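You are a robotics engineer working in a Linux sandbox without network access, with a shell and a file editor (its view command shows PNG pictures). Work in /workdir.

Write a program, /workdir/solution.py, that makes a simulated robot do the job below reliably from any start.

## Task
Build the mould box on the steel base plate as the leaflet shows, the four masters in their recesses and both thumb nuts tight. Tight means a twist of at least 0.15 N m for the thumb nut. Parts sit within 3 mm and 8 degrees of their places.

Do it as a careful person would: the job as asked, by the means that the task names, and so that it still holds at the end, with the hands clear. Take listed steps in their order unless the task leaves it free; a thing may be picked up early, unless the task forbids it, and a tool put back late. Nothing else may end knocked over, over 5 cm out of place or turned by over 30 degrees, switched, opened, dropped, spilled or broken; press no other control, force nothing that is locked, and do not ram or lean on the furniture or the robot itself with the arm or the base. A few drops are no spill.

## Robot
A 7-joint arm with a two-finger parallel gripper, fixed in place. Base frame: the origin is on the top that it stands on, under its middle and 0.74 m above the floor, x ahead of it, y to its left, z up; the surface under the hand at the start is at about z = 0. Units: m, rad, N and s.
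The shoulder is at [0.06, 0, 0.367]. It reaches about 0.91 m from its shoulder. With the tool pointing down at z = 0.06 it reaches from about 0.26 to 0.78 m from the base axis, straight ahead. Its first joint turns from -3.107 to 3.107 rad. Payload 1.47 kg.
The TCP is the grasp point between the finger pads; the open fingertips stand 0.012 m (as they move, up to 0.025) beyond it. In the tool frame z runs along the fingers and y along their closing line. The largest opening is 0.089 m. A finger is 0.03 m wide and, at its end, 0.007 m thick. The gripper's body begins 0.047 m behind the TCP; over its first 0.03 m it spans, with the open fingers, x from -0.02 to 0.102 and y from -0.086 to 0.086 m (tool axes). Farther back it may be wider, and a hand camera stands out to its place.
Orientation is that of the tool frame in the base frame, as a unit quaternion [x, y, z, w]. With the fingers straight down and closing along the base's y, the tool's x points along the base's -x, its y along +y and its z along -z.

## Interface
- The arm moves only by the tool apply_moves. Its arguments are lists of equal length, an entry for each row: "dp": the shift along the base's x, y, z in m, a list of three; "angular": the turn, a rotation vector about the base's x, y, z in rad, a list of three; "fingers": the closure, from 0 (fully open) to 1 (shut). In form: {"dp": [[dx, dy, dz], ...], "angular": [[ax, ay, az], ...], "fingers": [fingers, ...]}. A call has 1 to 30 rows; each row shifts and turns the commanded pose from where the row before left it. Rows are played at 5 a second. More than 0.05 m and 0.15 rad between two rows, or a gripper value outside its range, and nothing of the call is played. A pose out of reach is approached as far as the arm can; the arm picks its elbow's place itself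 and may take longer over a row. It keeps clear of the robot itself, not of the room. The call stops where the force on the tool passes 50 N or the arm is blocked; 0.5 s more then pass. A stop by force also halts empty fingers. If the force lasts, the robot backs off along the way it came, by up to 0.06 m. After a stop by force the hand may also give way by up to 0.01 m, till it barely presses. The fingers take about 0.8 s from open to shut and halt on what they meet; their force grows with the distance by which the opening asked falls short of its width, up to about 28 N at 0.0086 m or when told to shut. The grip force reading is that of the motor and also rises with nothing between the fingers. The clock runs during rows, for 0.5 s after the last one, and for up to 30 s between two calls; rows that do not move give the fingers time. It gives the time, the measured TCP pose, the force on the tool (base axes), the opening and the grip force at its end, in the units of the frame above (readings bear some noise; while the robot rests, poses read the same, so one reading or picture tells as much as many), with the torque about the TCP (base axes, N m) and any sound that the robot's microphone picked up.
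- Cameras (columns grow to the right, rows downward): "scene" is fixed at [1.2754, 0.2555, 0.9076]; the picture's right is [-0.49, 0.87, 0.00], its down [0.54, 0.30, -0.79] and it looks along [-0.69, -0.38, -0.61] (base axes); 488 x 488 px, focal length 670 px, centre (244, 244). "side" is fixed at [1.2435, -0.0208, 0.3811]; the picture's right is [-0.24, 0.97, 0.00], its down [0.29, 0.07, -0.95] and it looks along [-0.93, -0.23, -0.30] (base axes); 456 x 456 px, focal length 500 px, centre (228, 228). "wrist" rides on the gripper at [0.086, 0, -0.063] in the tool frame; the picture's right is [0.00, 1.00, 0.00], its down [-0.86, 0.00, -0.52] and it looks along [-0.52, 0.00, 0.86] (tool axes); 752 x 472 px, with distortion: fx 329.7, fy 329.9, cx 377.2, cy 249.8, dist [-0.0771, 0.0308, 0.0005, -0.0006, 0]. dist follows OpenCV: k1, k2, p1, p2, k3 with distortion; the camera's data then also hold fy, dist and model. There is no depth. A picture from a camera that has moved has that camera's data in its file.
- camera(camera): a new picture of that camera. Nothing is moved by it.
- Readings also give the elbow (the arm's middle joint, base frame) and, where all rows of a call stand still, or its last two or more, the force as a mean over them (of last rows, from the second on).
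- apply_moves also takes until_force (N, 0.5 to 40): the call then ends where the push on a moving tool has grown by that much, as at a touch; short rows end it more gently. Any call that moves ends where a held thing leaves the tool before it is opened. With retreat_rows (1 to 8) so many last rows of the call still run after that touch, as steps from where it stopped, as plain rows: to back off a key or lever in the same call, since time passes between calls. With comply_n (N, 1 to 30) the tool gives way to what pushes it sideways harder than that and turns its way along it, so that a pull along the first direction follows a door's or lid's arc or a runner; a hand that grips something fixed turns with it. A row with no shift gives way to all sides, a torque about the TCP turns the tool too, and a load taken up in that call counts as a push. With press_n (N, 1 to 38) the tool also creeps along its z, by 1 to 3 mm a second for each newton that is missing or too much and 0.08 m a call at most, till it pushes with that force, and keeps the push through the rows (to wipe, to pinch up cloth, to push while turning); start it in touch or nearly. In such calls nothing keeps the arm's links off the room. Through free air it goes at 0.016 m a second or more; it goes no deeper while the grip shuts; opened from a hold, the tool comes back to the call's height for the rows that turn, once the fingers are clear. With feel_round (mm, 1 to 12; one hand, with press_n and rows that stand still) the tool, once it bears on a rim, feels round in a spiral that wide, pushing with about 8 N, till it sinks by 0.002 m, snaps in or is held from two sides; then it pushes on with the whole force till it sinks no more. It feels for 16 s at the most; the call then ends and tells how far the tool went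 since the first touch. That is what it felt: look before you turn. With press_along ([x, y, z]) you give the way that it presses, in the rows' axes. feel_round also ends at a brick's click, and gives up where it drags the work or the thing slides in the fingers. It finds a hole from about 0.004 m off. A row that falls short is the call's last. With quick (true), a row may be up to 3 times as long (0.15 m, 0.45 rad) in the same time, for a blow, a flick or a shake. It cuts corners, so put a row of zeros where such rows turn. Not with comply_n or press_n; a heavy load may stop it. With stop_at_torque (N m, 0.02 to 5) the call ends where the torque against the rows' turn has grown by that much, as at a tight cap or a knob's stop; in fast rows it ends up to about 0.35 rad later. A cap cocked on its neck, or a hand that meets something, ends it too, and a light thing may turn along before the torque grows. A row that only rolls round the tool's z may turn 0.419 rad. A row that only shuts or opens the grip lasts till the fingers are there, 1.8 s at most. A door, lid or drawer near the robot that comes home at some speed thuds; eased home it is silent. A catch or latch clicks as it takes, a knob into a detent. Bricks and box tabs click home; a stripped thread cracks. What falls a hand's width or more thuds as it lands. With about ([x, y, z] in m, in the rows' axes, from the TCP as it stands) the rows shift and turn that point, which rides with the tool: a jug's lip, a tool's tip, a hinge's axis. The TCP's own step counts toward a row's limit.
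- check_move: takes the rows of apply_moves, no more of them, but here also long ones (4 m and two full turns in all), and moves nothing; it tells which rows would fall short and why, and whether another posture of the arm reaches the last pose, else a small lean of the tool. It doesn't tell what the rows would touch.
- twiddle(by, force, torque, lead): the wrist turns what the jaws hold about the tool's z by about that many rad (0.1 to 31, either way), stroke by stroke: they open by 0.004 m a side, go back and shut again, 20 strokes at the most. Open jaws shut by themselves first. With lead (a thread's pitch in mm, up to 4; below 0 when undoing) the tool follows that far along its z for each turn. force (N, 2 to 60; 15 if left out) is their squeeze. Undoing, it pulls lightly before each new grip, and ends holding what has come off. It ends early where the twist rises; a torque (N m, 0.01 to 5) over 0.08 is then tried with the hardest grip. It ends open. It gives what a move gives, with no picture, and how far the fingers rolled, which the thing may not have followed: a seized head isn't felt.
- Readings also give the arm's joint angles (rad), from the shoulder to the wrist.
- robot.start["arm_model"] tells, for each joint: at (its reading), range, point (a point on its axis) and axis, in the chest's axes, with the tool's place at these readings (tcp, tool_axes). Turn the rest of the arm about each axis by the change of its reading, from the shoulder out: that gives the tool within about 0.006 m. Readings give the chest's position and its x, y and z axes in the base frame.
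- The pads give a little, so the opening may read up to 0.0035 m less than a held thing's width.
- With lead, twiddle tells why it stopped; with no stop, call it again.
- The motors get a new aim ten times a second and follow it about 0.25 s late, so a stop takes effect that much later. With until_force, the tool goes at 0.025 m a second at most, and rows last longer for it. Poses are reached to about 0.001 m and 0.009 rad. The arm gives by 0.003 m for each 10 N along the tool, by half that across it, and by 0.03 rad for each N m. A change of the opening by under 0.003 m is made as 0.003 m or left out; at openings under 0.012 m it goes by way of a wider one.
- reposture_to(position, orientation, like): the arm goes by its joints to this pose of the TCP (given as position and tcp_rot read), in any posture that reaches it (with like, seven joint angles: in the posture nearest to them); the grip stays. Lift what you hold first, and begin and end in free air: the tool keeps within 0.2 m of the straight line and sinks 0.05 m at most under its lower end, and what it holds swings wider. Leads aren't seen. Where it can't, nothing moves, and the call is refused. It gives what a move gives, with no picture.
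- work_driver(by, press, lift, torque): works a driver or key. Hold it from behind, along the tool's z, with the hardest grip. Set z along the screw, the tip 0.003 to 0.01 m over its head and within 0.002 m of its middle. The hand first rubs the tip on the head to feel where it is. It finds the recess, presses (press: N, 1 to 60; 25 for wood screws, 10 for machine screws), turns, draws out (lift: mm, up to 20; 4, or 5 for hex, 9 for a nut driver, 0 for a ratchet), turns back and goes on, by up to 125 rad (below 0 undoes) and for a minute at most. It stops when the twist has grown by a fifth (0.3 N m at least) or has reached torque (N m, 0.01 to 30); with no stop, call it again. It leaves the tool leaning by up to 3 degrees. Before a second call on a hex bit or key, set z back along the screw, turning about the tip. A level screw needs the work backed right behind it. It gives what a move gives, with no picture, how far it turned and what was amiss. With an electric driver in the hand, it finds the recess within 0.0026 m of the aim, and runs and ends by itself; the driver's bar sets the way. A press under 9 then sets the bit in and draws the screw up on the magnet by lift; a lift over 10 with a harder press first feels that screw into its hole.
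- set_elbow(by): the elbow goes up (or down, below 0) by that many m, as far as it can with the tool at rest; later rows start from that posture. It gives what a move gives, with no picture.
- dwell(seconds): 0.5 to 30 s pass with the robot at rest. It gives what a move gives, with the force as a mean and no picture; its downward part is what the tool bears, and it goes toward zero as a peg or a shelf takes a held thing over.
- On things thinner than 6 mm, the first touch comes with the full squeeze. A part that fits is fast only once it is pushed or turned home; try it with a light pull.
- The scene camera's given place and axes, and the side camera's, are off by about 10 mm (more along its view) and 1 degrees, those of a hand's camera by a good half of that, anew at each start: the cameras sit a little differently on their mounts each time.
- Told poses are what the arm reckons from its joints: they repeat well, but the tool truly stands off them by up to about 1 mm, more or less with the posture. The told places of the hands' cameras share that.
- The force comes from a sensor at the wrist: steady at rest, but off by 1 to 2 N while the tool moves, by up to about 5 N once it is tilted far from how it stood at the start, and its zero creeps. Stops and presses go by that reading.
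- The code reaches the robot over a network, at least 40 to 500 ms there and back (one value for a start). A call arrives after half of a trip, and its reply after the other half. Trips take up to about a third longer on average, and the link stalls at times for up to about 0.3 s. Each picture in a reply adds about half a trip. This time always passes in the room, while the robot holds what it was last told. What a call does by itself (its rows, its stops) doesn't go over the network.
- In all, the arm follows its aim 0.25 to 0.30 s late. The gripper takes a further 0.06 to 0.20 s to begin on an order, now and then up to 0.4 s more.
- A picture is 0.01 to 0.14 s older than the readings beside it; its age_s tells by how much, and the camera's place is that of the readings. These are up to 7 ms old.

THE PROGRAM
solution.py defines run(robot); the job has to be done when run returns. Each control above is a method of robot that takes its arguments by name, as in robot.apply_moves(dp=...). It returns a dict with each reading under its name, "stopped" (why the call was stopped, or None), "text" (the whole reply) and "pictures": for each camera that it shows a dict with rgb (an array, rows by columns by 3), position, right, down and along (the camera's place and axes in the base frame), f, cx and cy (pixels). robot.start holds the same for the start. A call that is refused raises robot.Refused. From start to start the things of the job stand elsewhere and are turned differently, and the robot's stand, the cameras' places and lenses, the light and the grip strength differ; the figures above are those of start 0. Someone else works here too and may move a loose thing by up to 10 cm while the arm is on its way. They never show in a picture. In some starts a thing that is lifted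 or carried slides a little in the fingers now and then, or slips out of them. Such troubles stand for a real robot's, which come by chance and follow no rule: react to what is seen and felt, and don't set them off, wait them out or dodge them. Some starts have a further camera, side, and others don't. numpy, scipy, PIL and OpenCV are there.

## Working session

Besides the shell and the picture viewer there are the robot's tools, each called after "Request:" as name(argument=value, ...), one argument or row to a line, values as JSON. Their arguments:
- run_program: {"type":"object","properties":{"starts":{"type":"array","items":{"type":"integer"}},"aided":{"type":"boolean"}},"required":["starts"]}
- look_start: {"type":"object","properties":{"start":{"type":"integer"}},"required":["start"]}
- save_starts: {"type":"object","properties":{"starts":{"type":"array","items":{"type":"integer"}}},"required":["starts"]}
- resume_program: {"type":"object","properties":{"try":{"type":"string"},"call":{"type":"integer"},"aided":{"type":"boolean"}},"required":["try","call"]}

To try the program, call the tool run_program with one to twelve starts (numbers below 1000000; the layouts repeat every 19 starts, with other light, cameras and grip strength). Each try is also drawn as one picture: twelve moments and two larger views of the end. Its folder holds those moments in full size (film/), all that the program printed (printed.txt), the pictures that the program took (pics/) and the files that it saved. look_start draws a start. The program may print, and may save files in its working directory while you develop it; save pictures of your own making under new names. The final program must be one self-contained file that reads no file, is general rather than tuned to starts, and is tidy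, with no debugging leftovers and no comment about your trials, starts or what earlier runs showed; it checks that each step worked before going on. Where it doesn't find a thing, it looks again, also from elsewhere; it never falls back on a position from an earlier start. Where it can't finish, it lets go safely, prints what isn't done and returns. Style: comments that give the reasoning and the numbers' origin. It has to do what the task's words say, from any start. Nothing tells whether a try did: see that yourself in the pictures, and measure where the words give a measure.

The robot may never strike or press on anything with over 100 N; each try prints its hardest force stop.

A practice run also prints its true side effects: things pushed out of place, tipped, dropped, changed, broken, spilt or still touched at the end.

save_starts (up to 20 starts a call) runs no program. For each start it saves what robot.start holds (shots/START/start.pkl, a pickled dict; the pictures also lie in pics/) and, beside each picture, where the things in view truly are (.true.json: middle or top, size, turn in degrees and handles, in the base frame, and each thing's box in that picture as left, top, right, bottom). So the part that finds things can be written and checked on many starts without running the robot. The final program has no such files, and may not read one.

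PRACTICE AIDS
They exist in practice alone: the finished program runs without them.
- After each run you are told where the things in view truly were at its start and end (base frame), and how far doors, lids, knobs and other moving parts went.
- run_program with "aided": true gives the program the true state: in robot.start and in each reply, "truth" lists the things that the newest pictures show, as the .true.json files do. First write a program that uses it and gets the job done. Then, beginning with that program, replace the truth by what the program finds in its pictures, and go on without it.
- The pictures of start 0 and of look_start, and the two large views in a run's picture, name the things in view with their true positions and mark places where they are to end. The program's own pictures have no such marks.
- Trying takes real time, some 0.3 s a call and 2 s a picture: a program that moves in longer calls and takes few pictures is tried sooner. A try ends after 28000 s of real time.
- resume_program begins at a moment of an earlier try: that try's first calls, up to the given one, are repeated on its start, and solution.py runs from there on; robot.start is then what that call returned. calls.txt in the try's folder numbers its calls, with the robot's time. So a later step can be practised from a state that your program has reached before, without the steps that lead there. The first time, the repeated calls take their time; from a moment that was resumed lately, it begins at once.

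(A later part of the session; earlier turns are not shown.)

```bash
cd /workdir; cat src/c_arm.py src/d_bench.py
```

```text
# -------------------------------------------------------------------------------------------- arm

class Arm:
    """The robot's controls in mm, with the commanded tool pose kept in `pose`."""

    def __init__(self, robot):
        self.robot, self.reading = robot, robot.start
        model, chest = robot.start['arm_model'], np.array(robot.start['chest position'])
        self.zero, self.axes, self.limits = (np.array(model[key]) for key in ('at', 'axis', 'range'))
        self.pivots = (np.array(model['point']) + chest) * 1000
        self.rest = rigid(Rotation.from_matrix(np.transpose(model['tool_axes'])).as_matrix(),
                          (np.array(model['tcp']) + chest) * 1000)
        self.shoulder = self.pivots[0, :2]
        self.pose = self.measured()
        self.closure = 1 - self.width / FULL_OPENING
        self.mount, self.holding = np.eye(4), False
        self.seat = inv(self.pose) @ camera_pose(robot.start['pictures']['wrist'])

    @property
    def width(self):
        return self.reading['gripper_width'] * 1000

    def measured(self):
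        return rigid(Rotation.from_quat(self.reading['tcp_rot']).as_matrix(),
                     np.array(self.reading['position']) * 1000)

    def polar(self, pose):
        """A pose's distance and bearing from the shoulder."""
        x, y = pose[:2, 3] - self.shoulder
        return np.hypot(x, y), np.arctan2(y, x)

    def wrist(self, pose):
        """How far the camera is turned from facing away from the base; the last joint ends near half a turn."""
        return wrap(yaw_of(pose) - self.polar(pose)[1])

    def forward(self, joints):
        """The tool's pose at these joint angles, and its Jacobian."""
        chain, axes, pivots = np.eye(4), [], []
        for axis, pivot, angle in zip(self.axes, self.pivots, joints - self.zero):
            axes.append(chain[:3, :3] @ axis)
            pivots.append(move(chain, pivot))
            turn = cv2.Rodrigues(axis * angle)[0]
            chain = chain @ rigid(turn, pivot - turn @ pivot)
        tool = chain @ self.rest
        return tool, np.hstack([np.cross(axes, tool[:3, 3] - np.array(pivots)), axes]).T

    def posture(self, pose):
        """Joint angles for a pose with the elbow straight up, or None where that is out of reach.

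        One posture throughout keeps the elbow off the leaflets and the arm's own errors alike. It
        stays 0.1 rad off the joints' ends, and the elbow (joint 4) stays short of stretched out.
        """
        bearing = self.polar(pose)[1]
        joints = np.array([bearing, 0.5, 0, 2.0, 0, 0.64, -self.wrist(pose)])
        low, high = self.limits[:, 0] + 0.1, self.limits[:, 1] - 0.1
        low[3] = 0.62
        scale, stiffness = np.array([1, 1, 1, 200, 200, 200]), np.array([1, 1, 400, 1, 25, 1, 1]) * 16
        for _ in range(30):
            tool, jacobian = self.forward(joints)
            error = np.r_[pose[:3, 3] - tool[:3, 3], rotvec(pose @ inv(tool))] * scale
            if np.linalg.norm(error) < 0.5:
                return joints
            jacobian *= scale[:, None]
            step = np.linalg.solve(jacobian.T @ jacobian + np.diag(stiffness), jacobian.T @ error)
            joints = np.clip(joints + step * min(1, 0.4 / abs(step).max()), low, high)
        return None

    def call(self, control, goal=None, **arguments):
        """Works a control that should end at `goal`. Gives the reason if it stopped early, else None."""
        try:
            self.reading = getattr(self.robot, control)(**arguments)
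        except self.robot.Refused as refusal:
            raise Setback(f'the arm refused a move ({refusal})') from None
        self.pose = self.measured() if self.reading['stopped'] or goal is None else goal
        if self.holding and self.width < 2:  # half of the thinnest part
            self.holding = False
            raise Slip('the part slipped out of the fingers')
        return self.reading['stopped']

    def follow(self, poses, **options):
        """Plays a row for each pose."""
        for first in range(0, len(poses), 30):
            chain = [self.pose, *poses[first:first + 30]]
            pairs = list(zip(chain, chain[1:]))
            stop = self.call('apply_moves', chain[-1], fingers=[self.closure] * len(pairs),
                             dp=[((b[:3, 3] - a[:3, 3]) / 1000).tolist() for a, b in pairs],
                             angular=[rotvec(b @ inv(a)).tolist() for a, b in pairs], **options)
            if stop:
                return stop
        return None

    def line(self, goal, step=25.0, **options):
        return self.follow(segment(self.pose, goal, step), **options)

    def settle(self, goal):
        """Goes to a pose by the joints: turns the wrist, and undoes the elbow's drift over plain rows."""
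        joints = self.posture(goal)
        if joints is None:
            raise Setback('a pose is out of reach')
        return self.call('reposture_to', goal, position=(goal[:3, 3] / 1000).tolist(), like=joints.tolist(),
                         orientation=Rotation.from_matrix(goal[:3, :3]).as_quat().tolist())

    def fingers(self, width):
        """Opens or shuts the fingers, and waits until they are there."""
        self.closure, self.holding = float(np.clip(1 - width / FULL_OPENING, 0, 1)), False
        self.follow([self.pose] * 3)

    def look(self):
        picture = self.robot.camera(camera='wrist')['pictures']['wrist']
        return View(picture, self.mount, self.seat, self.width)


def segment(start, goal, step):
    """Poses along a straight line, at most `step` mm and 0.1 rad apart."""
    count = int(max(np.linalg.norm(goal[:3, 3] - start[:3, 3]) / step,
                    np.linalg.norm(rotvec(goal @ inv(start))) / 0.1) + 0.999) or 1
    return [blend(start, goal, (k + 1) / count) for k in range(count)]


# ------------------------------------------------------------------------------------------ bench

class Thing:
    def __init__(self, kind, pose):
        self.kind, self.pose = kind, pose


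STOCK = {RACK: 1, FRAME: 1, POST: 4, LONG_WALL: 2, SHORT_WALL: 2, TEARDROP: 1, HEART: 1, RING: 1, HEXAGON: 1, NUT: 2}
WALLS = (LONG_WALL, SHORT_WALL)
SLAB = block(-80, 180, -125, 320, 0, 105)  # what the robot is bolted to
LEAFLET_FOOT, LEAFLET_LEAN, LEAFLET_TOP = 166.0, 27 * DEG, 270.0  # the row of leaflets behind the plate
OVER_LOOSE = 54.0  # nothing loose is taller than a post, 44 mm
UPRIGHT_REACH = (265.0, 660.0)  # from the shoulder, where the upright tool is free at any height
# The part of the bench that is searched, in the plate's frame, and two rounds of looks that cover it.
FIELD_CENTRE, FIELD_HALF = (0, -90), (420, 270)
SURVEYS = [[(230, 20), (170, -200), (0, 20), (-60, -220), (-270, -170), (-230, 20)],
           [(330, 60), (290, -110), (120, 70), (120, -90), (60, -250), (-120, -100), (-120, 70), (-200, -250),
            (-330, -80), (-330, 60)]]


class Bench:
    """What is known of the things on the bench, and how to look at them and move among them."""

    def __init__(self, robot):
        self.arm = Arm(robot)
        self.plate = self.clutter = None
        self.loose = []
        self.built = []  # with their places in the plate's frame
        self.doubted = []  # things that were not there on a closer look
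        self.load = None  # the held thing, with its pose in the tool's frame

    # Moving about.

    def assembly(self):
        """What has been built on the plate, as solids."""
        return carried(self.plate, [(thing.kind, thing.pose) for thing in self.built])

    def solids(self, but=None):
        loose = [(thing.kind, thing.pose) for thing in self.loose if thing is not but]
        return loose + self.assembly() + carried(self.plate, [(PLATE, np.eye(4)), *PLATE.studs])

    def distances(self, points, but=None):
        """How far each point is from anything known but the bench's top, up to 30 mm."""
        if self.plate is None:
            return np.minimum(30, points[:, 2] - LEAFLET_TOP)
        _, y, z = move(inv(self.plate), points).T
        leaflet = np.maximum((LEAFLET_FOOT - y) * np.cos(LEAFLET_LEAN) + z * np.sin(LEAFLET_LEAN), z - LEAFLET_TOP)
        least = np.minimum(30, leaflet)
        for prism, pose in [SLAB, *self.solids(but)]:
            near = (z < 140) & (np.linalg.norm(points - pose[:3, 3], axis=1) < np.hypot(*prism.half) + prism.height + 30)
            if near.any():
                least[near] = np.minimum(least[near], prism.distance(move(inv(pose), points[near])))
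        return least

    def room(self, points, but=None):
        return self.distances(points, but).min()

    def hull(self):
        """Points on the hand and on what it holds, in the tool's frame."""
        points = hand_points(self.arm.width, 10)
        if self.load:
            (x, y), top = self.load.kind.half, self.load.kind.height
            points = np.vstack([points, move(self.load.pose, skin([(-x, x, -y, y, 0, top)], 8))])
        return points

    def hub(self, radius, bearing, height, wrist):
        position = self.arm.shoulder + radius * np.array([np.cos(bearing), np.sin(bearing)])
        return downward([*position, height], bearing + wrist)

    def travel(self, goal):
        """Goes up, across and down to `goal`, as low as the things between allow."""
        arm = self.arm
        near = apart(arm.pose, goal) < 200 and np.linalg.norm(rotvec(goal @ inv(arm.pose))) < 0.3
        for leg in (self.hop if near else self.swing)(goal, self.hull()):
            stop = leg()
            if stop:
                raise Setback(f'the arm stopped on its way ({stop})')
        if np.linalg.norm((arm.measured() - goal)[:3, 3]) > 4:
            arm.pose = arm.measured()
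            raise Setback('the arm fell short of a pose')

    def passable(self, poses, hull):
        """Whether the hand keeps 9 mm from what is known, and clears beads and the like, 25 mm high."""
        return all(points[:, 2].min() > 30 and self.room(points) > 9 for points in (move(pose, hull) for pose in poses))

    def hop(self, goal, hull):
        """The legs of a short way, straight across."""
        arm = self.arm
        for height in max(arm.pose[2, 3], goal[2, 3]) + np.arange(0, 300, 10):
            a, b = (raised(pose, height - pose[2, 3]) for pose in (arm.pose, goal))
            if self.passable(segment(a, b, 10), hull):
                return [lambda: arm.follow(segment(arm.pose, a, 15) + segment(a, b, 20) + segment(b, goal, 15))]
        raise Setback('there is no free way for the hand')

    def swing(self, goal, hull):
        """The legs of a long way: upright, in an arc round the base, the wrist turning at one end."""
        arm, ends = self.arm, []
        for pose in (arm.pose, goal):
            radius, bearing = arm.polar(pose)
            ends.append([np.clip(radius, *UPRIGHT_REACH), bearing, pose[2, 3], arm.wrist(pose)])
        floor = OVER_LOOSE + hull[:, 2].max()
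        for height, turn_at in ((floor + 15 * k, side) for k in range(22) for side in (1, 0)):
            a, b = np.maximum(ends, [0, -np.inf, height, -np.inf])
            length = np.hypot(a[0] - b[0], 500 * (a[1] - b[1])) + abs(a[2] - b[2])
            shares = (1 - np.cos(np.linspace(0, PI, int(length / (14 if self.load else 20)) + 3))) / 2
            arc = [self.hub(*(a + (b - a) * share)[:3], (b, a)[turn_at][3]) for share in shares]
            turn = [self.hub(*(a, b)[turn_at][:3], wrist) for wrist in np.linspace(a[3], b[3], 16)]
            above = [raised(pose, end[2] - pose[2, 3]) for pose, end in ((arm.pose, a), (goal, b))]
            out, back = segment(above[0], self.hub(*a), 25), segment(self.hub(*b), above[1], 25)
            if self.passable(out + turn + arc + back, hull):
                return [lambda: arm.follow(segment(arm.pose, above[0], 20) + out),
                        lambda: None if turn_at else arm.settle(turn[-1]),
                        lambda: arm.follow(arc[1:]),
                        lambda: arm.settle(self.hub(*b)),
                        lambda: arm.follow(back + segment(above[1], goal, 20))]
        raise Setback('there is no free way for the hand')

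    def viewpoint(self, spot, height, lean=25 * DEG, wrists=(0, 1, -1, 2, -2)):
        """A tool pose from which the camera, `height` over the bench, looks at `spot`."""
        bearing = self.arm.polar(at(*spot))[1]
        for pull in np.arange(0, 400, 30):
            for wrist in wrists:
                pose = downward([0, 0, 0], bearing + wrist, lean)
                eye = pose @ self.arm.seat
                pose[:3, 3] = [*spot, 0] + eye[:3, 2] * height / eye[2, 2] - eye[:3, 3]
                radius, own = self.arm.polar(pose)
                pose[:2, 3] += np.sign(450 - radius) * pull * np.array([np.cos(own), np.sin(own)])
                if self.arm.posture(pose) is not None and self.room(move(pose, self.hull())) > 15:
                    return pose
        raise Setback('a place cannot be looked at')

    def look_at(self, spot, height, **how):
        self.travel(self.viewpoint(spot, height, **how))
        return self.arm.look()

    # Finding the plate.

    def find_plate(self):
        """Looks from high up: where the scene camera points, then all round the front of the robot."""
        scene = camera_pose(self.arm.robot.start['pictures']['scene'])
        spots = [(scene[:3, 3] - scene[:3, 2] * scene[2, 3] / scene[2, 2])[:2]]
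        spots += [self.hub(500, bearing * DEG, 0, 0)[:2, 3] for bearing in (-35, 0, 35, -70, 70)]
        for spot in spots:
            view = self.look_at(spot, 430)
            (pose, _), = search(PLATE, [view], at(*spot), (300, 300), 2.0)
            pose, met = max((sight_plate(view, pose @ at(yaw=turn), 12) for turn in (0, PI)), key=lambda f: f[1])
            print(f'plate? {pose[:3, 3].round(1)} {yaw_of(pose) / DEG:.1f} {met:.2f}')  # DEBUG
            if met > 0.5:
                self.plate = at(*pose[:2, 3], 0, yaw_of(pose))
                return
        raise Impasse('the base plate was not found')

    def calibrate(self):
        """Finds how the camera truly sits on the hand, from views of the plate all round.

        The camera's told place is some 5 mm off, against 0.8 mm of play. Different headings show its
        offset across the tool, and views aimed at different ends of the plate show its turn.
        """
        views = [self.look_at(move(self.plate, [x, y, 0])[:2], height, lean=0, wrists=(wrist, 0.8 * wrist))
                 for wrist, x, y, height in ((-2.6, 0, -20, 175), (-1.3, 35, 0, 200), (0, -35, -20, 175),
                                             (0, 40, 10, 230), (1.3, -35, 0, 200), (2.6, 20, -20, 175))]
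        fits = [sight_plate(view, self.plate, 36) for view in views]
        for _ in range(2):
            print('calib', [round(float(met), 2) for _, met in fits])  # DEBUG
            good = [(view, pose) for view, (pose, met) in zip(views, fits) if met > 0.55]
            if len(good) < 3:
                raise Impasse('the base plate does not show well enough to calibrate the camera')
            self.arm.mount, self.plate = solve_mount(good, self.plate)
            for view in views:
                view.pose = view.told @ self.arm.mount
            fits = [fit(PLATE, self.plate, [view], AFLOAT) for view in views]

    def track_plate(self, view, solids=()):
        """The plate as this view shows it, errors of the arm included. Notes it if it has shifted."""
        solids = [*solids, *self.assembly()]
        pose, met = fit(PLATE, self.plate, [view], (2, 2, 0.6, 1e-4, 1e-4, 0.02), solids, (8, 5, 3, 2, 1.5))
        print(f' plate {met:.2f} {(pose - self.plate)[:3, 3].round(1)} {wrap(yaw_of(pose) - yaw_of(self.plate)) / DEG:.1f}')  # DEBUG
        if met < 0.45:
            view = self.look_at(self.plate[:2, 3], 330)
            (pose, _), = search(PLATE, [view], self.plate, (130, 130), 1.5, np.arange(-45, 45.1, 1.5) * DEG)
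            pose, met = fit(PLATE, pose, [view], solids=carried(pose @ inv(self.plate), self.assembly()))
            if met > 0.45:
                self.plate = pose
            raise Setback('the base plate is not where it was')
        if apart(pose, self.plate) > 1.2 or abs(rotvec(pose @ inv(self.plate))[2]) > 0.4 * DEG:
            self.plate = raised(pose, -pose[2, 3])
        return pose

    # Finding the parts.

    def things(self, *kinds):
        return [thing for thing in self.loose if thing.kind in kinds]

    def missing(self, kind):
        return STOCK[kind] - sum(thing.kind is kind for thing in [*self.loose, *self.built, self.load] if thing)

    def vacant(self, kind, pose):
        """Whether a part could be there: before the leaflets, in nothing known, and no look-alike."""
        points, normals = kind.surface
        core = points - 1.5 * normals / (np.linalg.norm(normals, axis=1, keepdims=True) + 1e-9)
        return (np.mean(self.distances(move(pose @ kind.middle, core)) < 0) < 0.3
                and move(inv(self.plate), pose[:3, 3])[1] < LEAFLET_FOOT
                and sum(thing.kind is kind and apart(pose, thing.pose) < 10 for thing in self.doubted) < 2)

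    def standing(self, kind, views, centre, half):
        """Candidates (merit, pose) for a part that stands as it was laid out; walls do so in the rack."""
        if kind in WALLS:
            guesses = [search(kind, views, rack.pose @ at(0, y, RACK_FLOOR), (12, 1), 1.0, [0])[0]
                       for rack in self.things(RACK) for y in GROOVES]
        else:
            guesses = search(kind, views, centre, half, 1.5 if kind in (FRAME, RACK) else 1.0, count=STOCK[kind] + 6)
        for pose, score in guesses:
            if self.vacant(kind, pose):
                pose, met = fit(kind, pose, views, solids=self.solids())
                # The rack's lines are partly behind the walls, which aren't known yet.
                yield min(score, 1) + met + 0.25 * (kind is RACK), pose

    def fallen(self, kind, views, centre, half):
        """Candidates (merit, pose) for a part that has fallen and may lie any way, on anything."""
        if kind is FRAME:  # it has no colour to go by, but is too wide to come to rest steeply
            guesses = [search(kind, views, raised(centre, z), half, 1.5)[0] for z in range(0, 71, 10)]
        else:
            alike = [(other, pose) for other, pose in self.solids() if other is kind or {other, kind} == {NUT, HEXAGON}]
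            maps = [colour_map(kind, view, alike) for view in views]
            guesses = [guess for spot in colour_blobs(views, maps, centre, half, 3) for guess in tumble(kind, views, maps, spot)]
        for pose, score in guesses:
            if score > 0.3:
                pose, met = fit(kind, pose, views, LYING, self.solids(), (6, 4, 3, 2, 1.5), pose @ kind.middle)
                yield min(score, 1) + met, kind.topside(pose)

    def detect(self, views, centre, half, lost=()):
        """Adds to the loose things what is missing from the stock and shows here; `lost` kinds may have fallen."""
        for kinds in ([RACK], list(STOCK)[1:], lost):
            way = self.fallen if kinds is lost else self.standing
            # The other jobs' beads and trinkets lie beyond the ends of this job's mat.
            found = [(merit - 0.25 * np.clip((abs(move(inv(self.plate), pose[:3, 3])[0]) - 280) / 100, 0, 1), kind, pose)
                     for kind in filter(self.missing, kinds) for merit, pose in way(kind, views, centre, half)]
            found.sort(key=lambda entry: -entry[0])
            for kind in filter(self.missing, kinds):  # DEBUG
                print(' ', kind.name, ' '.join([f'{m:.2f}@{(p @ k.middle)[0, 3]:.0f},{(p @ k.middle)[1, 3]:.0f},{(p @ k.middle)[2, 3]:.0f}/{tilt_of(p) / DEG:.0f}' for m, k, p in found if k is kind][:self.missing(kind) + 1]))  # DEBUG
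            for merit, kind, pose in found:
                if merit > 1.3 and self.missing(kind) and self.vacant(kind, pose):
                    self.loose.append(Thing(kind, pose))

    def look_round(self, spot, height):
        """Three views of a spot from all sides: slanting, to avoid glare, and aimed past it, to clear the fingers."""
        bearing = self.arm.polar(at(*spot))[1]
        return [self.look_at(move(at(*spot, 0, bearing + wrist), [-40, 0, 0])[:2], height, lean=0,
                             wrists=(wrist, 0.7 * wrist)) for wrist in (-2.1, 0, 2.1)]

    def seek(self, spot, lost):
        """Looks anew at all that lies within 14 cm of `spot`, where something has been moved or has fallen."""
        views = self.look_round(spot, 260)
        self.loose = [thing for thing in self.loose if apart(thing.pose, at(*spot)) > 90]
        self.detect(views, at(*spot), (140, 140), lost)

    def survey(self, spots, lost=()):
        """Looks over all the bench around the plate; notes the parts, and where else it isn't bare."""
        views = [self.look_at(move(self.plate, [*spot, 0])[:2], 310) for spot in spots]
        self.detect(views, self.plate @ at(*FIELD_CENTRE), FIELD_HALF, lost)
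        x, y = np.meshgrid(*(np.arange(c - h, c + h, 2.0) for c, h in zip(FIELD_CENTRE, FIELD_HALF)))
        plane = move(self.plate, np.stack([x, y, np.full_like(x, 8)], -1))
        total, weights = 0.02, 0.02
        for view in views:
            _, (xx, _, yy), weight = view.redraw(plane)
            total, weights = total + weight * (xx + yy) / (xx + yy + 0.5 ** 2), weights + weight
        self.clutter = total / weights

    def clutter_at(self, points):
        """How busy the bench looks under these points on average, from 0 (bare) to 1 (edges, or never seen)."""
        cells = (move(inv(self.plate), points)[:, :2] - FIELD_CENTRE + FIELD_HALF) / 2
        return map_coordinates(self.clutter, cells.T[::-1], order=1, cval=1).sum() / max(len(points), 1)
```

```bash
cd /workdir; sed -n 1,330p src/e_job.py
```

```text
# ----------------------------------------------------------------------------------------- grasps

class Grasp:
    """A way to hold a part: the tool's pose in the part's frame, and the fingers' openings.

    The fingers close along the y of `grip` and come down its z, leaning towards its x. Its origin
    ends up `depth` behind the fingertips, and `side` off their middle towards their lower corner.
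    """

    def __init__(self, grip, width, lean=0.0, side=0.0, depth=0.0):
        self.width, self.opening, self.release = width, max(width + 10, 14), max(width + 4, 12.5)
        self.tool = grip @ downward([0, 0, 0], 0, lean) @ at(side * np.sign(lean), 0, depth - tip_reach(width))


def upright_grasps(kind):
    return [Grasp(at(x, y, kind.tip, closing + turn), width)
            for x, y, closing, width in kind.grips for turn in (-PI / 2, PI / 2)]


def holds(kind):
    """All pairs of faces by which a part can be lifted: a point between them, their normal, their distance."""
    grips = kind.grips
    if kind is FRAME:  # anywhere on a long bar, or across an ear
        grips = [(x, y, PI / 2, 15) for x in (-28, 0, 28) for y in (-45.5, 45.5)] + [(x, 0, 0, 42) for x in (-73, 73)]
    found = [((x, y, z), (np.cos(closing), np.sin(closing), 0), width) for x, y, closing, width in grips
             for z in {POST: (12, 32), NUT: (10,)}.get(kind, (kind.tip + 4,))]
    if kind in WALLS or kind in RECESSES:  # by top and underside
        found += [((x, 0, kind.height / 2), (0, 0, 1), kind.height) for x in ((0, -15, 15) if kind in WALLS else (0,))]
    return found


# The hand's far side meets the bench at a lean of 57 degrees, its camera at -34, its flank at a roll of 52.
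LEANS = np.array([0, 10, -10, 20, -20, 26, -26, 32, -32, 38, 44, 50, 55]) * DEG
PAD_SPOTS = [(0, 8), (8, 4), (0, 4), (4, 2.5), (11, 2.5), (0, 1.2)]  # (side, depth), the firmest first
RELEASES = [downward([0, 0, 0], 0, lean) for lean in np.arange(-36, 57, 4) * DEG]
RELEASES += [twist([0, 0, 0, roll * DEG, 0, 0]) @ downward([0, 0, 0], 0) for roll in (-46, -30, -15, 15, 30, 46)]


def leaning_grasps(thing):
    """Grasps of a part in any lie, as lists of the same grasp from deep to shallow, with their slant."""
    up = thing.pose[2, :3]
    for point, normal, width in holds(thing.kind):
        slope = np.arcsin(min(1, abs(up @ normal)))
        if slope < (50 if width < 5 else 25) * DEG:
            for y in (np.array(normal), -np.array(normal)):
                x = np.cross(y, up) / np.cos(slope)
                grip = rigid(np.column_stack([x, y, np.cross(x, y)]), point)
                for lean in LEANS:
                    yield slope + abs(lean), [Grasp(grip, width, lean, *spot) for spot in PAD_SPOTS]


def best_release(kind, held, width):
    """How to tilt the hand to put down a part that is `held` so: (how bad that is, the tool's pose).

    The part should come out upright, and low enough not to drop. What leans less than 25 degrees
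    settles upright; a master on its edge falls flat from 45. A wall held by its edges is laid flat.
    """
    hand, part, options = hand_points(width + 4, 16), move(held @ kind.middle, kind.surface[0]), []
    for tool in RELEASES:
        pose = kind.topside(tool @ held)
        tilt = np.arccos(min(1, abs(pose[2, 1]))) if lies_flat(kind, held) else tilt_of(pose)
        low_hand, low_part = (move(tool, points)[:, 2].min() for points in (hand, part))
        drop = max(0, low_part - low_hand + 0.5)
        options.append((tilt / DEG / (4 if kind is POST else 8) + (drop / 2.5) ** 2 + 0.5 * (1 + tool[2, 2]),
                        raised(tool, drop - low_part)))
    return min(options, key=lambda option: option[0])


def lies_flat(kind, held):
    """Whether this is a wall held by its long edges."""
    return kind in WALLS and abs(held[1, 2]) > 0.7


def away(tool, by):
    """A tool pose drawn back as steeply as the pads allow."""
    up = np.array([0, 0, 1]) - tool[2, 1] * tool[:3, 1]
    return at(*by * up / np.linalg.norm(up)) @ tool


# -------------------------------------------------------------------------------------------- job

# The leaflet's steps: what goes where, in the plate's frame. The first two masters lie diagonally, so
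# that the fingers have room between them; each post turns its slots to its neighbours.
STEPS = [Thing(kind, at(*xy, RECESS_FLOOR)) for kind, xy in RECESSES.items()]
STEPS += [Thing(POST, at(*xy, SOCKET_FLOOR, k * PI / 2)) for k, xy in enumerate(SOCKETS)]
STEPS += [Thing(SHORT_WALL, at(x, 0, PLATE_TOP, PI / 2)) for x in (-57, 57)]
STEPS += [Thing(LONG_WALL, at(0, y, PLATE_TOP)) for y in (-43, 43)]
STEPS += [Thing(FRAME, at(z=SHOULDER))]
STEPS += [Thing(NUT, at(x, 0, SHOULDER + FRAME.height)) for x in (-STUD_X, STUD_X)]


def mouth(kind):
    """The height at which a part's underside first meets what it goes into."""
    return STUD_TIP if kind in (FRAME, NUT) else SHOULDER if kind in WALLS else PLATE_TOP


def turns(kind):
    """The turns about its axis that leave a part as it is."""
    return [at(yaw=yaw) for yaw in np.arange(0, 2 * PI - 0.01, kind.period or 15 * DEG)]


# Guesses at how a part may have slid between the pads: shifts and turns in the tool's frame.
SMALL_SLIDES = [(0, 0, z, 0, 0, 0) for z in (0, 2.5, 5, 7.5)]
LARGE_SLIDES = [(x, 0, z, 0, turn * DEG, 0) for x in (-4, 0, 4) for z in (-3, 1, 5, 9) for turn in (-7, 0, 7)]
# Where to try, one after the other, when a part catches on a rim: (along, across, turn in degrees).
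TAPS = [(0, 0, 0), (0, 0, 0), (0, 1, 0), (0, -1, 0), (1.2, 0, 0), (-1.2, 0, 0), (0, 0, 1.2), (0, 0, -1.2),
        (1.2, 1.2, 0), (-1.2, -1.2, 0), (1.2, -1.2, 0), (-1.2, 1.2, 0), (2.5, 0, 0), (-2.5, 0, 0), (0, 2, 0), (0, -2, 0)]
AWKWARD = 9.0  # the cost of a plan with under a millimetre of room, or with grasps that have failed
OVERHANG, SCOOP = 13.0, 40 * DEG  # a flat wall juts out so far, short of half its width, and is raised so steeply


class Job(Bench):
    """The work itself."""

    def __init__(self, robot):
        super().__init__(robot)
        self.grasp = None  # of the held thing
        self.failed = []  # tool poses where the fingers got nothing
        self.stale = None  # a spot where things may no longer be as they are known

    # Choosing a grasp.

    def cost(self, tool, opening, but=None):
        """How awkward a tool pose is: little room, a wrist near its end; infinite if it can't be had."""
        points = move(tool, hand_points(opening))
        room = self.room(points, but) if points[:, 2].min() > 0 else 0
        joints = self.arm.posture(tool) if room > 0.3 else None
        if joints is None or self.arm.posture(raised(tool, 70)) is None:
            return np.inf
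        return 4 / min(room, 12) + 0.1 * joints[6] ** 2 + 3 * self.clutter_at(points[points[:, 2] < 30])

    def pick_cost(self, thing, grasp):
        tool = thing.pose @ grasp.tool
        spent = sum(np.allclose(tool, other, atol=3) and np.allclose(tool[:3, :3], other[:3, :3], atol=0.4)
                    for other in self.failed)
        return self.cost(tool, grasp.opening, thing) + 2 * spent

    def placing(self, kind, held, release, goal, but=None):
        """The best of the like ways to set a part that is `held` so at `goal`: (cost, the goal so turned)."""
        options = [(self.cost(raised(self.plate @ goal @ turn @ inv(held), 2), release, but), goal @ turn)
                   for turn in turns(kind)[::1 if kind.period else 2]]
        return min(options, key=lambda option: option[0])

    def plan(self, thing, goal):
        """The best upright grasp that both takes a thing and sets it at `goal`: (cost, grasp)."""
        best, costs = (np.inf, None), {}
        for grasp in upright_grasps(thing.kind) if tilt_of(thing.pose) < 50 * DEG else ():
            picking = self.pick_cost(thing, grasp)
            if picking < best[0]:
                key = 0 if len(turns(thing.kind)) > 2 else len(costs)
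                if key not in costs:
                    costs[key] = self.placing(thing.kind, inv(grasp.tool), grasp.release, goal, thing)[0]
                best = min(best, (picking + costs[key], grasp), key=lambda plan: plan[0])
        return best

    def awkward_grasp(self, thing):
        """A grasp for a thing that can't go straight to its place, by which it can be put down better."""
        options = []
        for slant, grasps in leaning_grasps(thing):
            for shallow, grasp in enumerate(grasps):
                if move(thing.pose @ grasp.tool, hand_points(grasp.opening, 16))[:, 2].min() > 0:
                    badness = best_release(thing.kind, inv(grasp.tool), grasp.width)[0]
                    options.append((badness + 2 * slant + 0.3 * shallow, grasp))
        best = np.inf, None
        for badness, grasp in sorted(options, key=lambda option: option[0]):
            if badness < best[0]:
                best = min(best, (badness + self.pick_cost(thing, grasp), grasp), key=lambda option: option[0])
        print(f'  awkward {best[0]:.1f} of {len(options)}')  # DEBUG
        if best[1] is None:
            raise Setback(f'the {thing.kind.name} cannot be reached')
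        return best[1]

    def scoop_plan(self, thing):
        """How to get under the edge of a flat wall that juts out: (cost, the tool's first and last pose, grasp).

        The lower pad goes 10 mm under the edge and raises it, so that the wall comes to lie on the pad.
        """
        kind, best = thing.kind, (np.inf, None, None, None)
        for pose in (thing.pose, thing.pose @ twist([0, 0, kind.height, 0, PI, 0])) if abs(thing.pose[2, 1]) > 0.98 else ():
            up = np.sign(pose[2, 1])
            steep = pose @ twist([0, 0, 0, -up * SCOOP, 0, 0])
            for x, turn in ((x, turn) for x, *_ in kind.grips for turn in (0, PI)):
                grasp = Grasp(at(x, 0, kind.height - 10, turn), 4)
                grasp.opening = 20
                last = steep @ at(y=up * (grasp.opening / 2 - 2)) @ grasp.tool
                first = at(*(pose - steep)[:3] @ [0, 0, kind.height, 1]) @ raised(last, -1.5)
                best = min(best, (self.cost(first, grasp.opening, thing), first, last, grasp), key=lambda plan: plan[0])
        return best

    def rests(self, kind, held, tool):
        """Where a wall can be put down for another grasp: flat and jutting over the rack, or in a groove."""
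        for rack in self.things(RACK):
            for side in range(4):
                edge, reach = rack.pose @ at(yaw=side * PI / 2), RACK.half[side % 2] + OVERHANG - kind.height / 2
                if lies_flat(kind, held):
                    for turn in (-PI / 2, PI / 2):
                        middle = edge @ at(reach, 0, RACK.height + 2, turn)
                        yield middle @ twist([0, 0, 0, np.sign((tool @ held)[2, 1]) * PI / 2, 0, 0]) @ inv(kind.middle) @ inv(held)
                elif side % 2 == 0 and tilt_of(kind.topside(tool @ held)) < 10 * DEG:
                    for y in GROOVES:
                        yield edge @ at(0, y, RACK_FLOOR) @ inv(held)

    def free_spot(self, goal):
        """The tool's pose for putting the held thing down where it can be taken better."""
        kind, held = self.load.kind, self.load.pose
        _, tool = best_release(kind, held, self.grasp.width)
        body = move(held @ kind.middle, kind.surface[0])

        def onward(tool):
            """The cost of putting it down there and taking it again."""
            cost, thing = self.cost(tool, self.grasp.opening), Thing(kind, kind.topside(tool @ held))
            if cost < np.inf and tilt_of(thing.pose) < 25 * DEG:
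                return cost + self.plan(Thing(kind, at(*thing.pose[:3, 3], yaw_of(thing.pose))), goal)[0]
            return cost

        if kind in WALLS:
            options = [(onward(rest) + (self.scoop_plan(Thing(kind, rest @ held))[0] if lies_flat(kind, held) else 0), rest)
                       for rest in self.rests(kind, held, tool) if self.room(move(raised(rest, 1.5), body)) > 0.3]
            cost, rest = min(options, key=lambda option: option[0], default=(np.inf, None))
            print('  rests', np.round([c for c, _ in options], 1))  # DEBUG
            if cost < np.inf:
                return rest
        centred = at(*-(tool @ held @ kind.middle)[:2, 3]) @ tool
        spots = [move(self.plate, [x, y, 0]) for x in range(-260, 261, 15) for y in range(-270, 121, 15)]
        tools = [at(*spot, self.arm.polar(at(*spot))[1] + wrist) @ centred for spot in spots
                 for wrist in np.arange(-2.4, 2.5, 0.6) if 330 < self.arm.polar(at(*spot))[0] < 620]
        (x, y), top = np.array(kind.half) + 12, kind.height + 12
        halo = move(held, skin([(-x, x, -y, y, -12, top)], 8))
        # 10 cm of way weigh as much as one edge across the spot.
        tools.sort(key=lambda tool: apart(tool, self.arm.pose) / 1000 + self.clutter_at(move(tool, halo)))
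        free = (tool for tool in tools if self.room(move(tool, body)) > 20 and self.cost(tool, self.grasp.opening) < 2)
        for tool in islice(free, 40):
            if onward(tool) < AWKWARD:
                return tool
        raise Setback(f'there is no room to put the {kind.name} down')

    # Taking a part.

    def confirm(self, thing, view):
        """Measures a loose thing in a close view. False if it isn't there."""
        kind, guesses, freedom = thing.kind, [thing.pose], np.array(STANDING)
        centre = (thing.pose @ kind.middle)[:3, 3]
        if kind in WALLS:  # its far end is behind the fingers, so its place lengthwise is kept
            freedom[0] = 0.5
        elif tilt_of(thing.pose) == 0:
            yaws = np.arange(-12, 12.1, 3) * DEG if kind.period else [0]
            guesses.append(search(kind, [view], thing.pose, (12, 12), 0.5 if max(kind.half) < 20 else 1.0, yaws)[0][0])
        fits = [fit(kind, guess, [view], freedom, self.solids(thing), pivot=at(*centre, yaw_of(guess))) for guess in guesses]
        pose, met = fits[int(fits[-1][1] > fits[0][1] + 0.05)]
        print(f'  near: met {met:.2f} moved {move(inv(thing.pose), pose[:3, 3]).round(1)} {rotvec(pose @ inv(thing.pose))[2] / DEG:.1f}')  # DEBUG
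        if met > 0.4:
            thing.pose = pose if kind.period else at(*(pose @ kind.middle)[:3, 3] - centre) @ thing.pose
        return met > 0.4

    def approach(self, thing, tool, opening, rise):
        """Goes to over `tool` and looks once more, as the thing may have been moved. Gives the tool, updated."""
        kind, own = thing.kind, inv(thing.pose) @ tool
        self.arm.fingers(opening)
        for _ in range(3):
            before = thing.pose
            # From straight above, a wall would show nothing but its top.
            self.travel(away(before @ own, rise) @ at(y=20 * (kind in WALLS and tilt_of(before) < 0.2)))
            if not self.confirm(thing, self.arm.look()):
                self.doubted.append(thing)
                raise Setback(f'the {kind.name} is not where it was seen')
            if apart(before, thing.pose) < 5 and abs(rotvec(thing.pose @ inv(before))[2]) < 0.1:
                break
            if self.cost(thing.pose @ own, opening, thing) == np.inf:
                raise Setback(f'the {kind.name} needs another grasp')
        return thing.pose @ own

    def grip(self, thing, grasp, stop):
        """Shuts the fingers on a thing unless the hand met something, and checks what they hold."""
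        arm, tool = self.arm, self.arm.pose
        if not stop:
            arm.fingers(0)
        print(f'  grip {arm.width:.1f} of {grasp.width} stop {stop} err {(arm.measured() - tool)[:3, 3].round(1)} F {arm.reading["force"]}')  # DEBUG
        if stop or not max(2, grasp.width - 4) < arm.width < grasp.width + 2.5:
            self.failed.append(thing.pose @ grasp.tool)
            arm.fingers(grasp.opening)
            arm.line(away(arm.pose, 45), 8)
            raise Setback(f'the fingers did not get the {thing.kind.name}')
        self.loose.remove(thing)
        self.load, self.grasp, arm.holding = Thing(thing.kind, inv(grasp.tool)), grasp, True

    def take(self, thing, grasp):
        arm, kind = self.arm, thing.kind
        top = move(thing.pose @ kind.middle, kind.surface[0])[:, 2].max()
        tips = move(thing.pose @ grasp.tool, skin(finger_boxes(grasp.opening)[:2], 16))[:, 2].min()
        rise = top - tips + 22
        tool = self.approach(thing, thing.pose @ grasp.tool, grasp.opening, rise)
        stop = (arm.follow(segment(arm.pose, away(tool, rise - 14), 6) + [away(tool, rise - 14)])
                or arm.line(away(tool, 2.5 * lies_flat(kind, inv(grasp.tool))), 5, until_force=6))
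        if lies_flat(kind, inv(grasp.tool)) and not stop:
            # It is only 4 mm thick, so the fingertips feel for what it lies on.
            arm.line(raised(tool, -4), 0.6, until_force=3.5)
            print(f'  ground {(arm.measured() - tool)[2, 3]:.1f}')  # DEBUG
            arm.line(raised(arm.pose, 0.5))
        self.grip(thing, grasp, stop)
        arm.line(away(arm.pose, 20), 5)

    def scoop(self, thing, first, last, grasp):
        """Takes a flat wall by its faces, from where it juts out."""
        arm, lift = self.arm, inv(first) @ last
        first = self.approach(thing, first, grasp.opening, 45)
        stop = (arm.line(away(first, 20), 5) or arm.line(first, 2, until_force=5)
                or arm.line(first @ lift, 2, until_force=8))
        self.grip(thing, grasp, stop)
        arm.line(raised(arm.pose, 20), 5)

    # Setting it down.

    def gauge(self, view):
        """Measures how the held part sits in the fingers; it may have slid down since it was taken."""
        kind, solids, pivot = self.load.kind, self.solids(), view.tool @ at(z=20)
        guess, fits = inv(pivot) @ view.tool @ self.load.pose, []
        for slides, freedom, doubt in ((SMALL_SLIDES, (1, 0.4, 0.25, 0.001, 0.002, 0.02), 0.07),
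                                       (LARGE_SLIDES, (2, 0.4, 2, 0.004, 0.04, 0.03), 0.2)):
            for slide in slides:
                pose, met = fit(kind, pivot @ twist(slide) @ guess, [view], freedom, solids, (5, 3, 2, 1.5), pivot)
                fits.append((met - doubt * any(slide), pose))
            met, held = max(fits, key=lambda found: found[0])
            if met > 0.55:
                break
        d = inv(view.tool) @ held @ inv(self.load.pose)  # DEBUG
        print(f'  held {met:.2f} {(inv(view.tool) @ held - self.load.pose)[:3, 3].round(1)} {(rotvec(d) / DEG).round(1)}', end='')  # DEBUG
        self.load.pose = inv(view.tool) @ held
```

```bash
cd /workdir; sed -n '331,$p' src/e_job.py
```

```text
    def aim(self, goal):
        """The tool's pose that has the held part at `goal`.

        The part and the plate are measured in one picture, so that the errors of both cancel.
        """
        view = self.arm.look()
        self.gauge(view)
        part = view.tool @ self.load.pose
        place = self.track_plate(view, [(self.load.kind, part)]) @ goal
        if not self.load.kind.period:
            place = at(*place[:3, 3], yaw_of(part))
        return place @ inv(self.load.pose)

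    def lower(self, tool, depth):
        """One try at going down to `tool` through a mouth `depth` higher. Gives how far it stops short."""
        arm, over = self.arm, raised(tool, depth + 3.5)
        clear = raised(arm.pose, max(0, (over - arm.pose)[2, 3]))
        arm.follow(segment(arm.pose, clear, 3) + segment(clear, over, 3) + [over])
        # The arm stands up to 1 mm off its aim, and keeps over half of that on the way down.
        tool = at(*0.6 * (over - arm.measured())[:2, 3]) @ tool
        # It stops 0.3 s late: at 3 mm a second the push stays under 8 N, and nothing turns in the fingers.
        if not arm.line(raised(tool, max(depth - 5, -4)), 0.6, until_force=3.5):
            arm.line(raised(tool, -4), 1.5, until_force=5)
        short = (arm.measured() - tool)[2, 3]
        print(f'  lower short {short:.1f} err {(arm.measured() - tool)[:2, 3].round(1)} F {arm.reading["force"]} T {arm.reading["wrist_torque"]}')  # DEBUG
        return short

    def insert(self, tool, depth):
        """Brings the held part down to `tool` by touch. False, and the part lifted, if it doesn't go in."""
        arm, kind, part = self.arm, self.load.kind, tool @ self.load.pose
        if kind in WALLS or kind is FRAME:
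            # Rubbing about would tip the loose posts over, so these tap for the way in.
            for x, y, turn in TAPS:
                if self.lower(part @ at(x, y, 0, turn * DEG) @ inv(self.load.pose), depth) < depth - 5:
                    return True
        elif self.lower(tool, depth) < 1.1 or kind is NUT:
            return True
        else:
            t0 = arm.reading['time_s']  # DEBUG
            arm.follow([arm.pose] * 2, press_n=8, feel_round=3)
            arm.pose = arm.measured()
            print(f'  feel short {(arm.pose - tool)[2, 3]:.1f} off {(inv(tool) @ arm.pose)[:2, 3].round(1)} t {arm.reading["time_s"] - t0:.1f} F {arm.reading["force"]}')  # DEBUG
            if (arm.pose - tool)[2, 3] < max(1.7, depth / 2):
                return True
        arm.line(raised(arm.pose, 14), 4)
        return False

    def let_go(self):
        arm, kind = self.arm, self.load.kind
        top = move(arm.pose @ self.load.pose @ kind.middle, kind.surface[0])[:, 2].max()
        tips = move(arm.pose, skin(finger_boxes(self.grasp.release)[:2], 16))[:, 2].min()
        arm.fingers(self.grasp.release)
        self.load = None
        arm.line(away(arm.pose, top - tips + 22), 6)

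    def put_down(self, goal):
        """Puts the held thing down for another grasp."""
        arm, kind = self.arm, self.load.kind
        tool = self.free_spot(goal)
        pose = kind.topside(tool @ self.load.pose)
        print(f'  put down at {pose[:3, 3].round()} tilt {tilt_of(pose) / DEG:.0f} tool {np.arccos(-tool[2, 2]) / DEG:.0f}')  # DEBUG
        self.travel(raised(tool, 32))
        if kind in WALLS and tilt_of(pose) < 10 * DEG:
            self.insert(tool, RACK.height - RACK_FLOOR)
        elif not arm.line(raised(tool, 10), 5, until_force=5):
            arm.line(raised(tool, -4), 1, until_force=4)
        print(f'  down {(arm.measured() - tool)[2, 3]:.1f}')  # DEBUG
        self.let_go()
        self.stale = pose[:2, 3]

    def screw(self):
        arm = self.arm
        for _ in range(0 if QUICK else 4):
            z = arm.measured()[2, 3]
            arm.holding = False
            stop = arm.call('twiddle', by=20, force=15, torque=0.25, lead=1.0)
            print('  twiddle', round(arm.pose[2, 3] - z, 1), arm.reading['fingers rolled'], stop)  # DEBUG
            if stop:
                break

    # Checking.

    def sits(self, thing, views, plate, freedom):
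        """Whether a built part shows in its place: within 2.2 mm and 5 degrees, against 3 and 8 asked."""
        kind, place = thing.kind, plate @ thing.pose
        others = [solid for solid in self.solids() if solid[0] is not kind or apart(solid[1], place) > 5]
        pose, met = fit(kind, place, views, freedom, others, pivot=place @ kind.middle)
        off = inv(place @ kind.middle) @ pose @ kind.middle
        print(f'  sits {kind.name} {met:.2f} {off[:3, 3].round(1)} {(rotvec(off) / DEG).round(1)}')  # DEBUG
        return QUICK and kind is NUT or met > 0.5 and np.linalg.norm(off[:3, 3]) < 2.2 and np.linalg.norm(rotvec(off)) < 5 * DEG

    def audit(self):
        """Looks at the build from three sides. What isn't in its place counts as loose again."""
        views = self.look_round(self.plate[:2, 3], 240)
        plate = self.track_plate(views[1])
        covered = (POST, *WALLS) if self.missing(FRAME) == 0 and not self.things(FRAME) else ()
        wrong = [thing for thing in self.built
                 if thing.kind not in covered and not self.sits(thing, views, plate, (1.5, 1.5, 1, 0.03, 0.03, 0.05))]
        if wrong:
            self.built = [thing for thing in self.built if thing not in wrong]
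            raise Setback(f'the {wrong[0].kind.name} does not sit in its place')

    # The steps.

    def locate(self, kind):
        """Makes sure that a loose part of this kind is known."""
        lost = WALLS if kind in WALLS else (kind,)
        if self.stale is not None:
            self.seek(self.stale, lost)
            self.stale = None
        for spots in SURVEYS:
            if self.things(kind):
                return
            self.survey(spots, (kind,))
            for thing in self.things(kind)[:1]:
                self.seek((thing.pose @ kind.middle)[:2, 3], lost)
        if not self.things(kind):
            raise Impasse(f'the {kind.name} was not found')

    def pick_up(self, steps):
        """Takes a part for one of these steps, the first that can be had straight; gives that step."""
        for step in steps:
            self.locate(step.kind)
            cost, grasp, thing = min(((*self.plan(thing, step.pose), thing) for thing in self.things(step.kind)),
                                     key=lambda plan: plan[0])
            print(f'{step.kind.name}: cost {cost:.2f} t {self.arm.reading["time_s"]:.0f}')  # DEBUG
            if cost < AWKWARD:
                return self.take(thing, grasp)
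        thing = max(self.things(*(step.kind for step in steps)), key=lambda thing: tilt_of(thing.pose))
        cost, *how = self.scoop_plan(thing) if thing.kind in WALLS else [np.inf]
        return self.scoop(thing, *how) if cost < np.inf else self.take(thing, self.awkward_grasp(thing))

    def fit_in(self, step):
        """Sets the held part into its place, or puts it down if it can't be done from this grasp."""
        kind, held = self.load.kind, self.load.kind.topside(downward([0, 0, 0], 0) @ self.load.pose)
        self.load.pose = inv(downward([0, 0, 0], 0)) @ held
        cost, goal = self.placing(kind, self.load.pose, self.grasp.release, step.pose)
        if tilt_of(held) > 9 * DEG or cost == np.inf:
            return self.put_down(step.pose)
        depth = mouth(kind) - goal[2, 3]
        self.travel(raised(self.plate @ goal, depth + 12) @ inv(self.load.pose))
        if not any(self.insert(self.aim(goal), depth) for _ in range(2)):
            self.put_down(step.pose)
            self.audit()
            raise Setback(f'the {kind.name} does not go into its place')
        if kind is NUT:
            self.screw()
        self.let_go()
        self.built.append(step)
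        view = self.arm.look()
        if not self.sits(step, [view], self.track_plate(view), (1, 1, 0.5, 0.01, 0.01, 0.05)) or len(self.built) in (12, 15):
            self.audit()

    def advance(self):
        """Does what is next: takes a part, sets it into its place, or puts it down for a better grasp."""
        steps = [step for step in STEPS if step not in self.built]
        # The walls go in in any order. A fallen one comes last, as it needs the rack empty.
        steps = [step for step in steps if step.kind in WALLS] if steps[0].kind in WALLS else steps[:1]
        if not self.load:
            if steps[0].kind in WALLS and self.stale is None and self.things(RACK):
                self.stale = self.things(RACK)[0].pose[:2, 3]
            self.pick_up(steps)
        self.fit_in(next(step for step in STEPS if step not in self.built and step.kind is self.load.kind))

    def prepare(self):
        self.arm.fingers(30)
        self.find_plate()
        self.calibrate()
        self.survey(SURVEYS[0])

    def work(self):
        if self.plate is None:
            self.prepare()
        most, rounds = 0, 0
        while len(self.built) < len(STEPS):
            most, rounds = max(most, len(self.built)), 0 if len(self.built) > most else rounds + 1
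            if rounds > 12:
                raise Impasse('the same step keeps failing')
            try:
                self.advance()
            except Setback as setback:
                print(f'Trying again: {setback}.')
                if not self.arm.holding:
                    self.load, self.stale = None, (self.arm.pose @ at(z=20))[:2, 3]
                    self.arm.fingers(30)


def run(robot):
    job = Job(robot)
    try:
        job.work()
        print('Done.')
    except Impasse as impasse:
        print('Not done:', impasse)


QUICK = True
```

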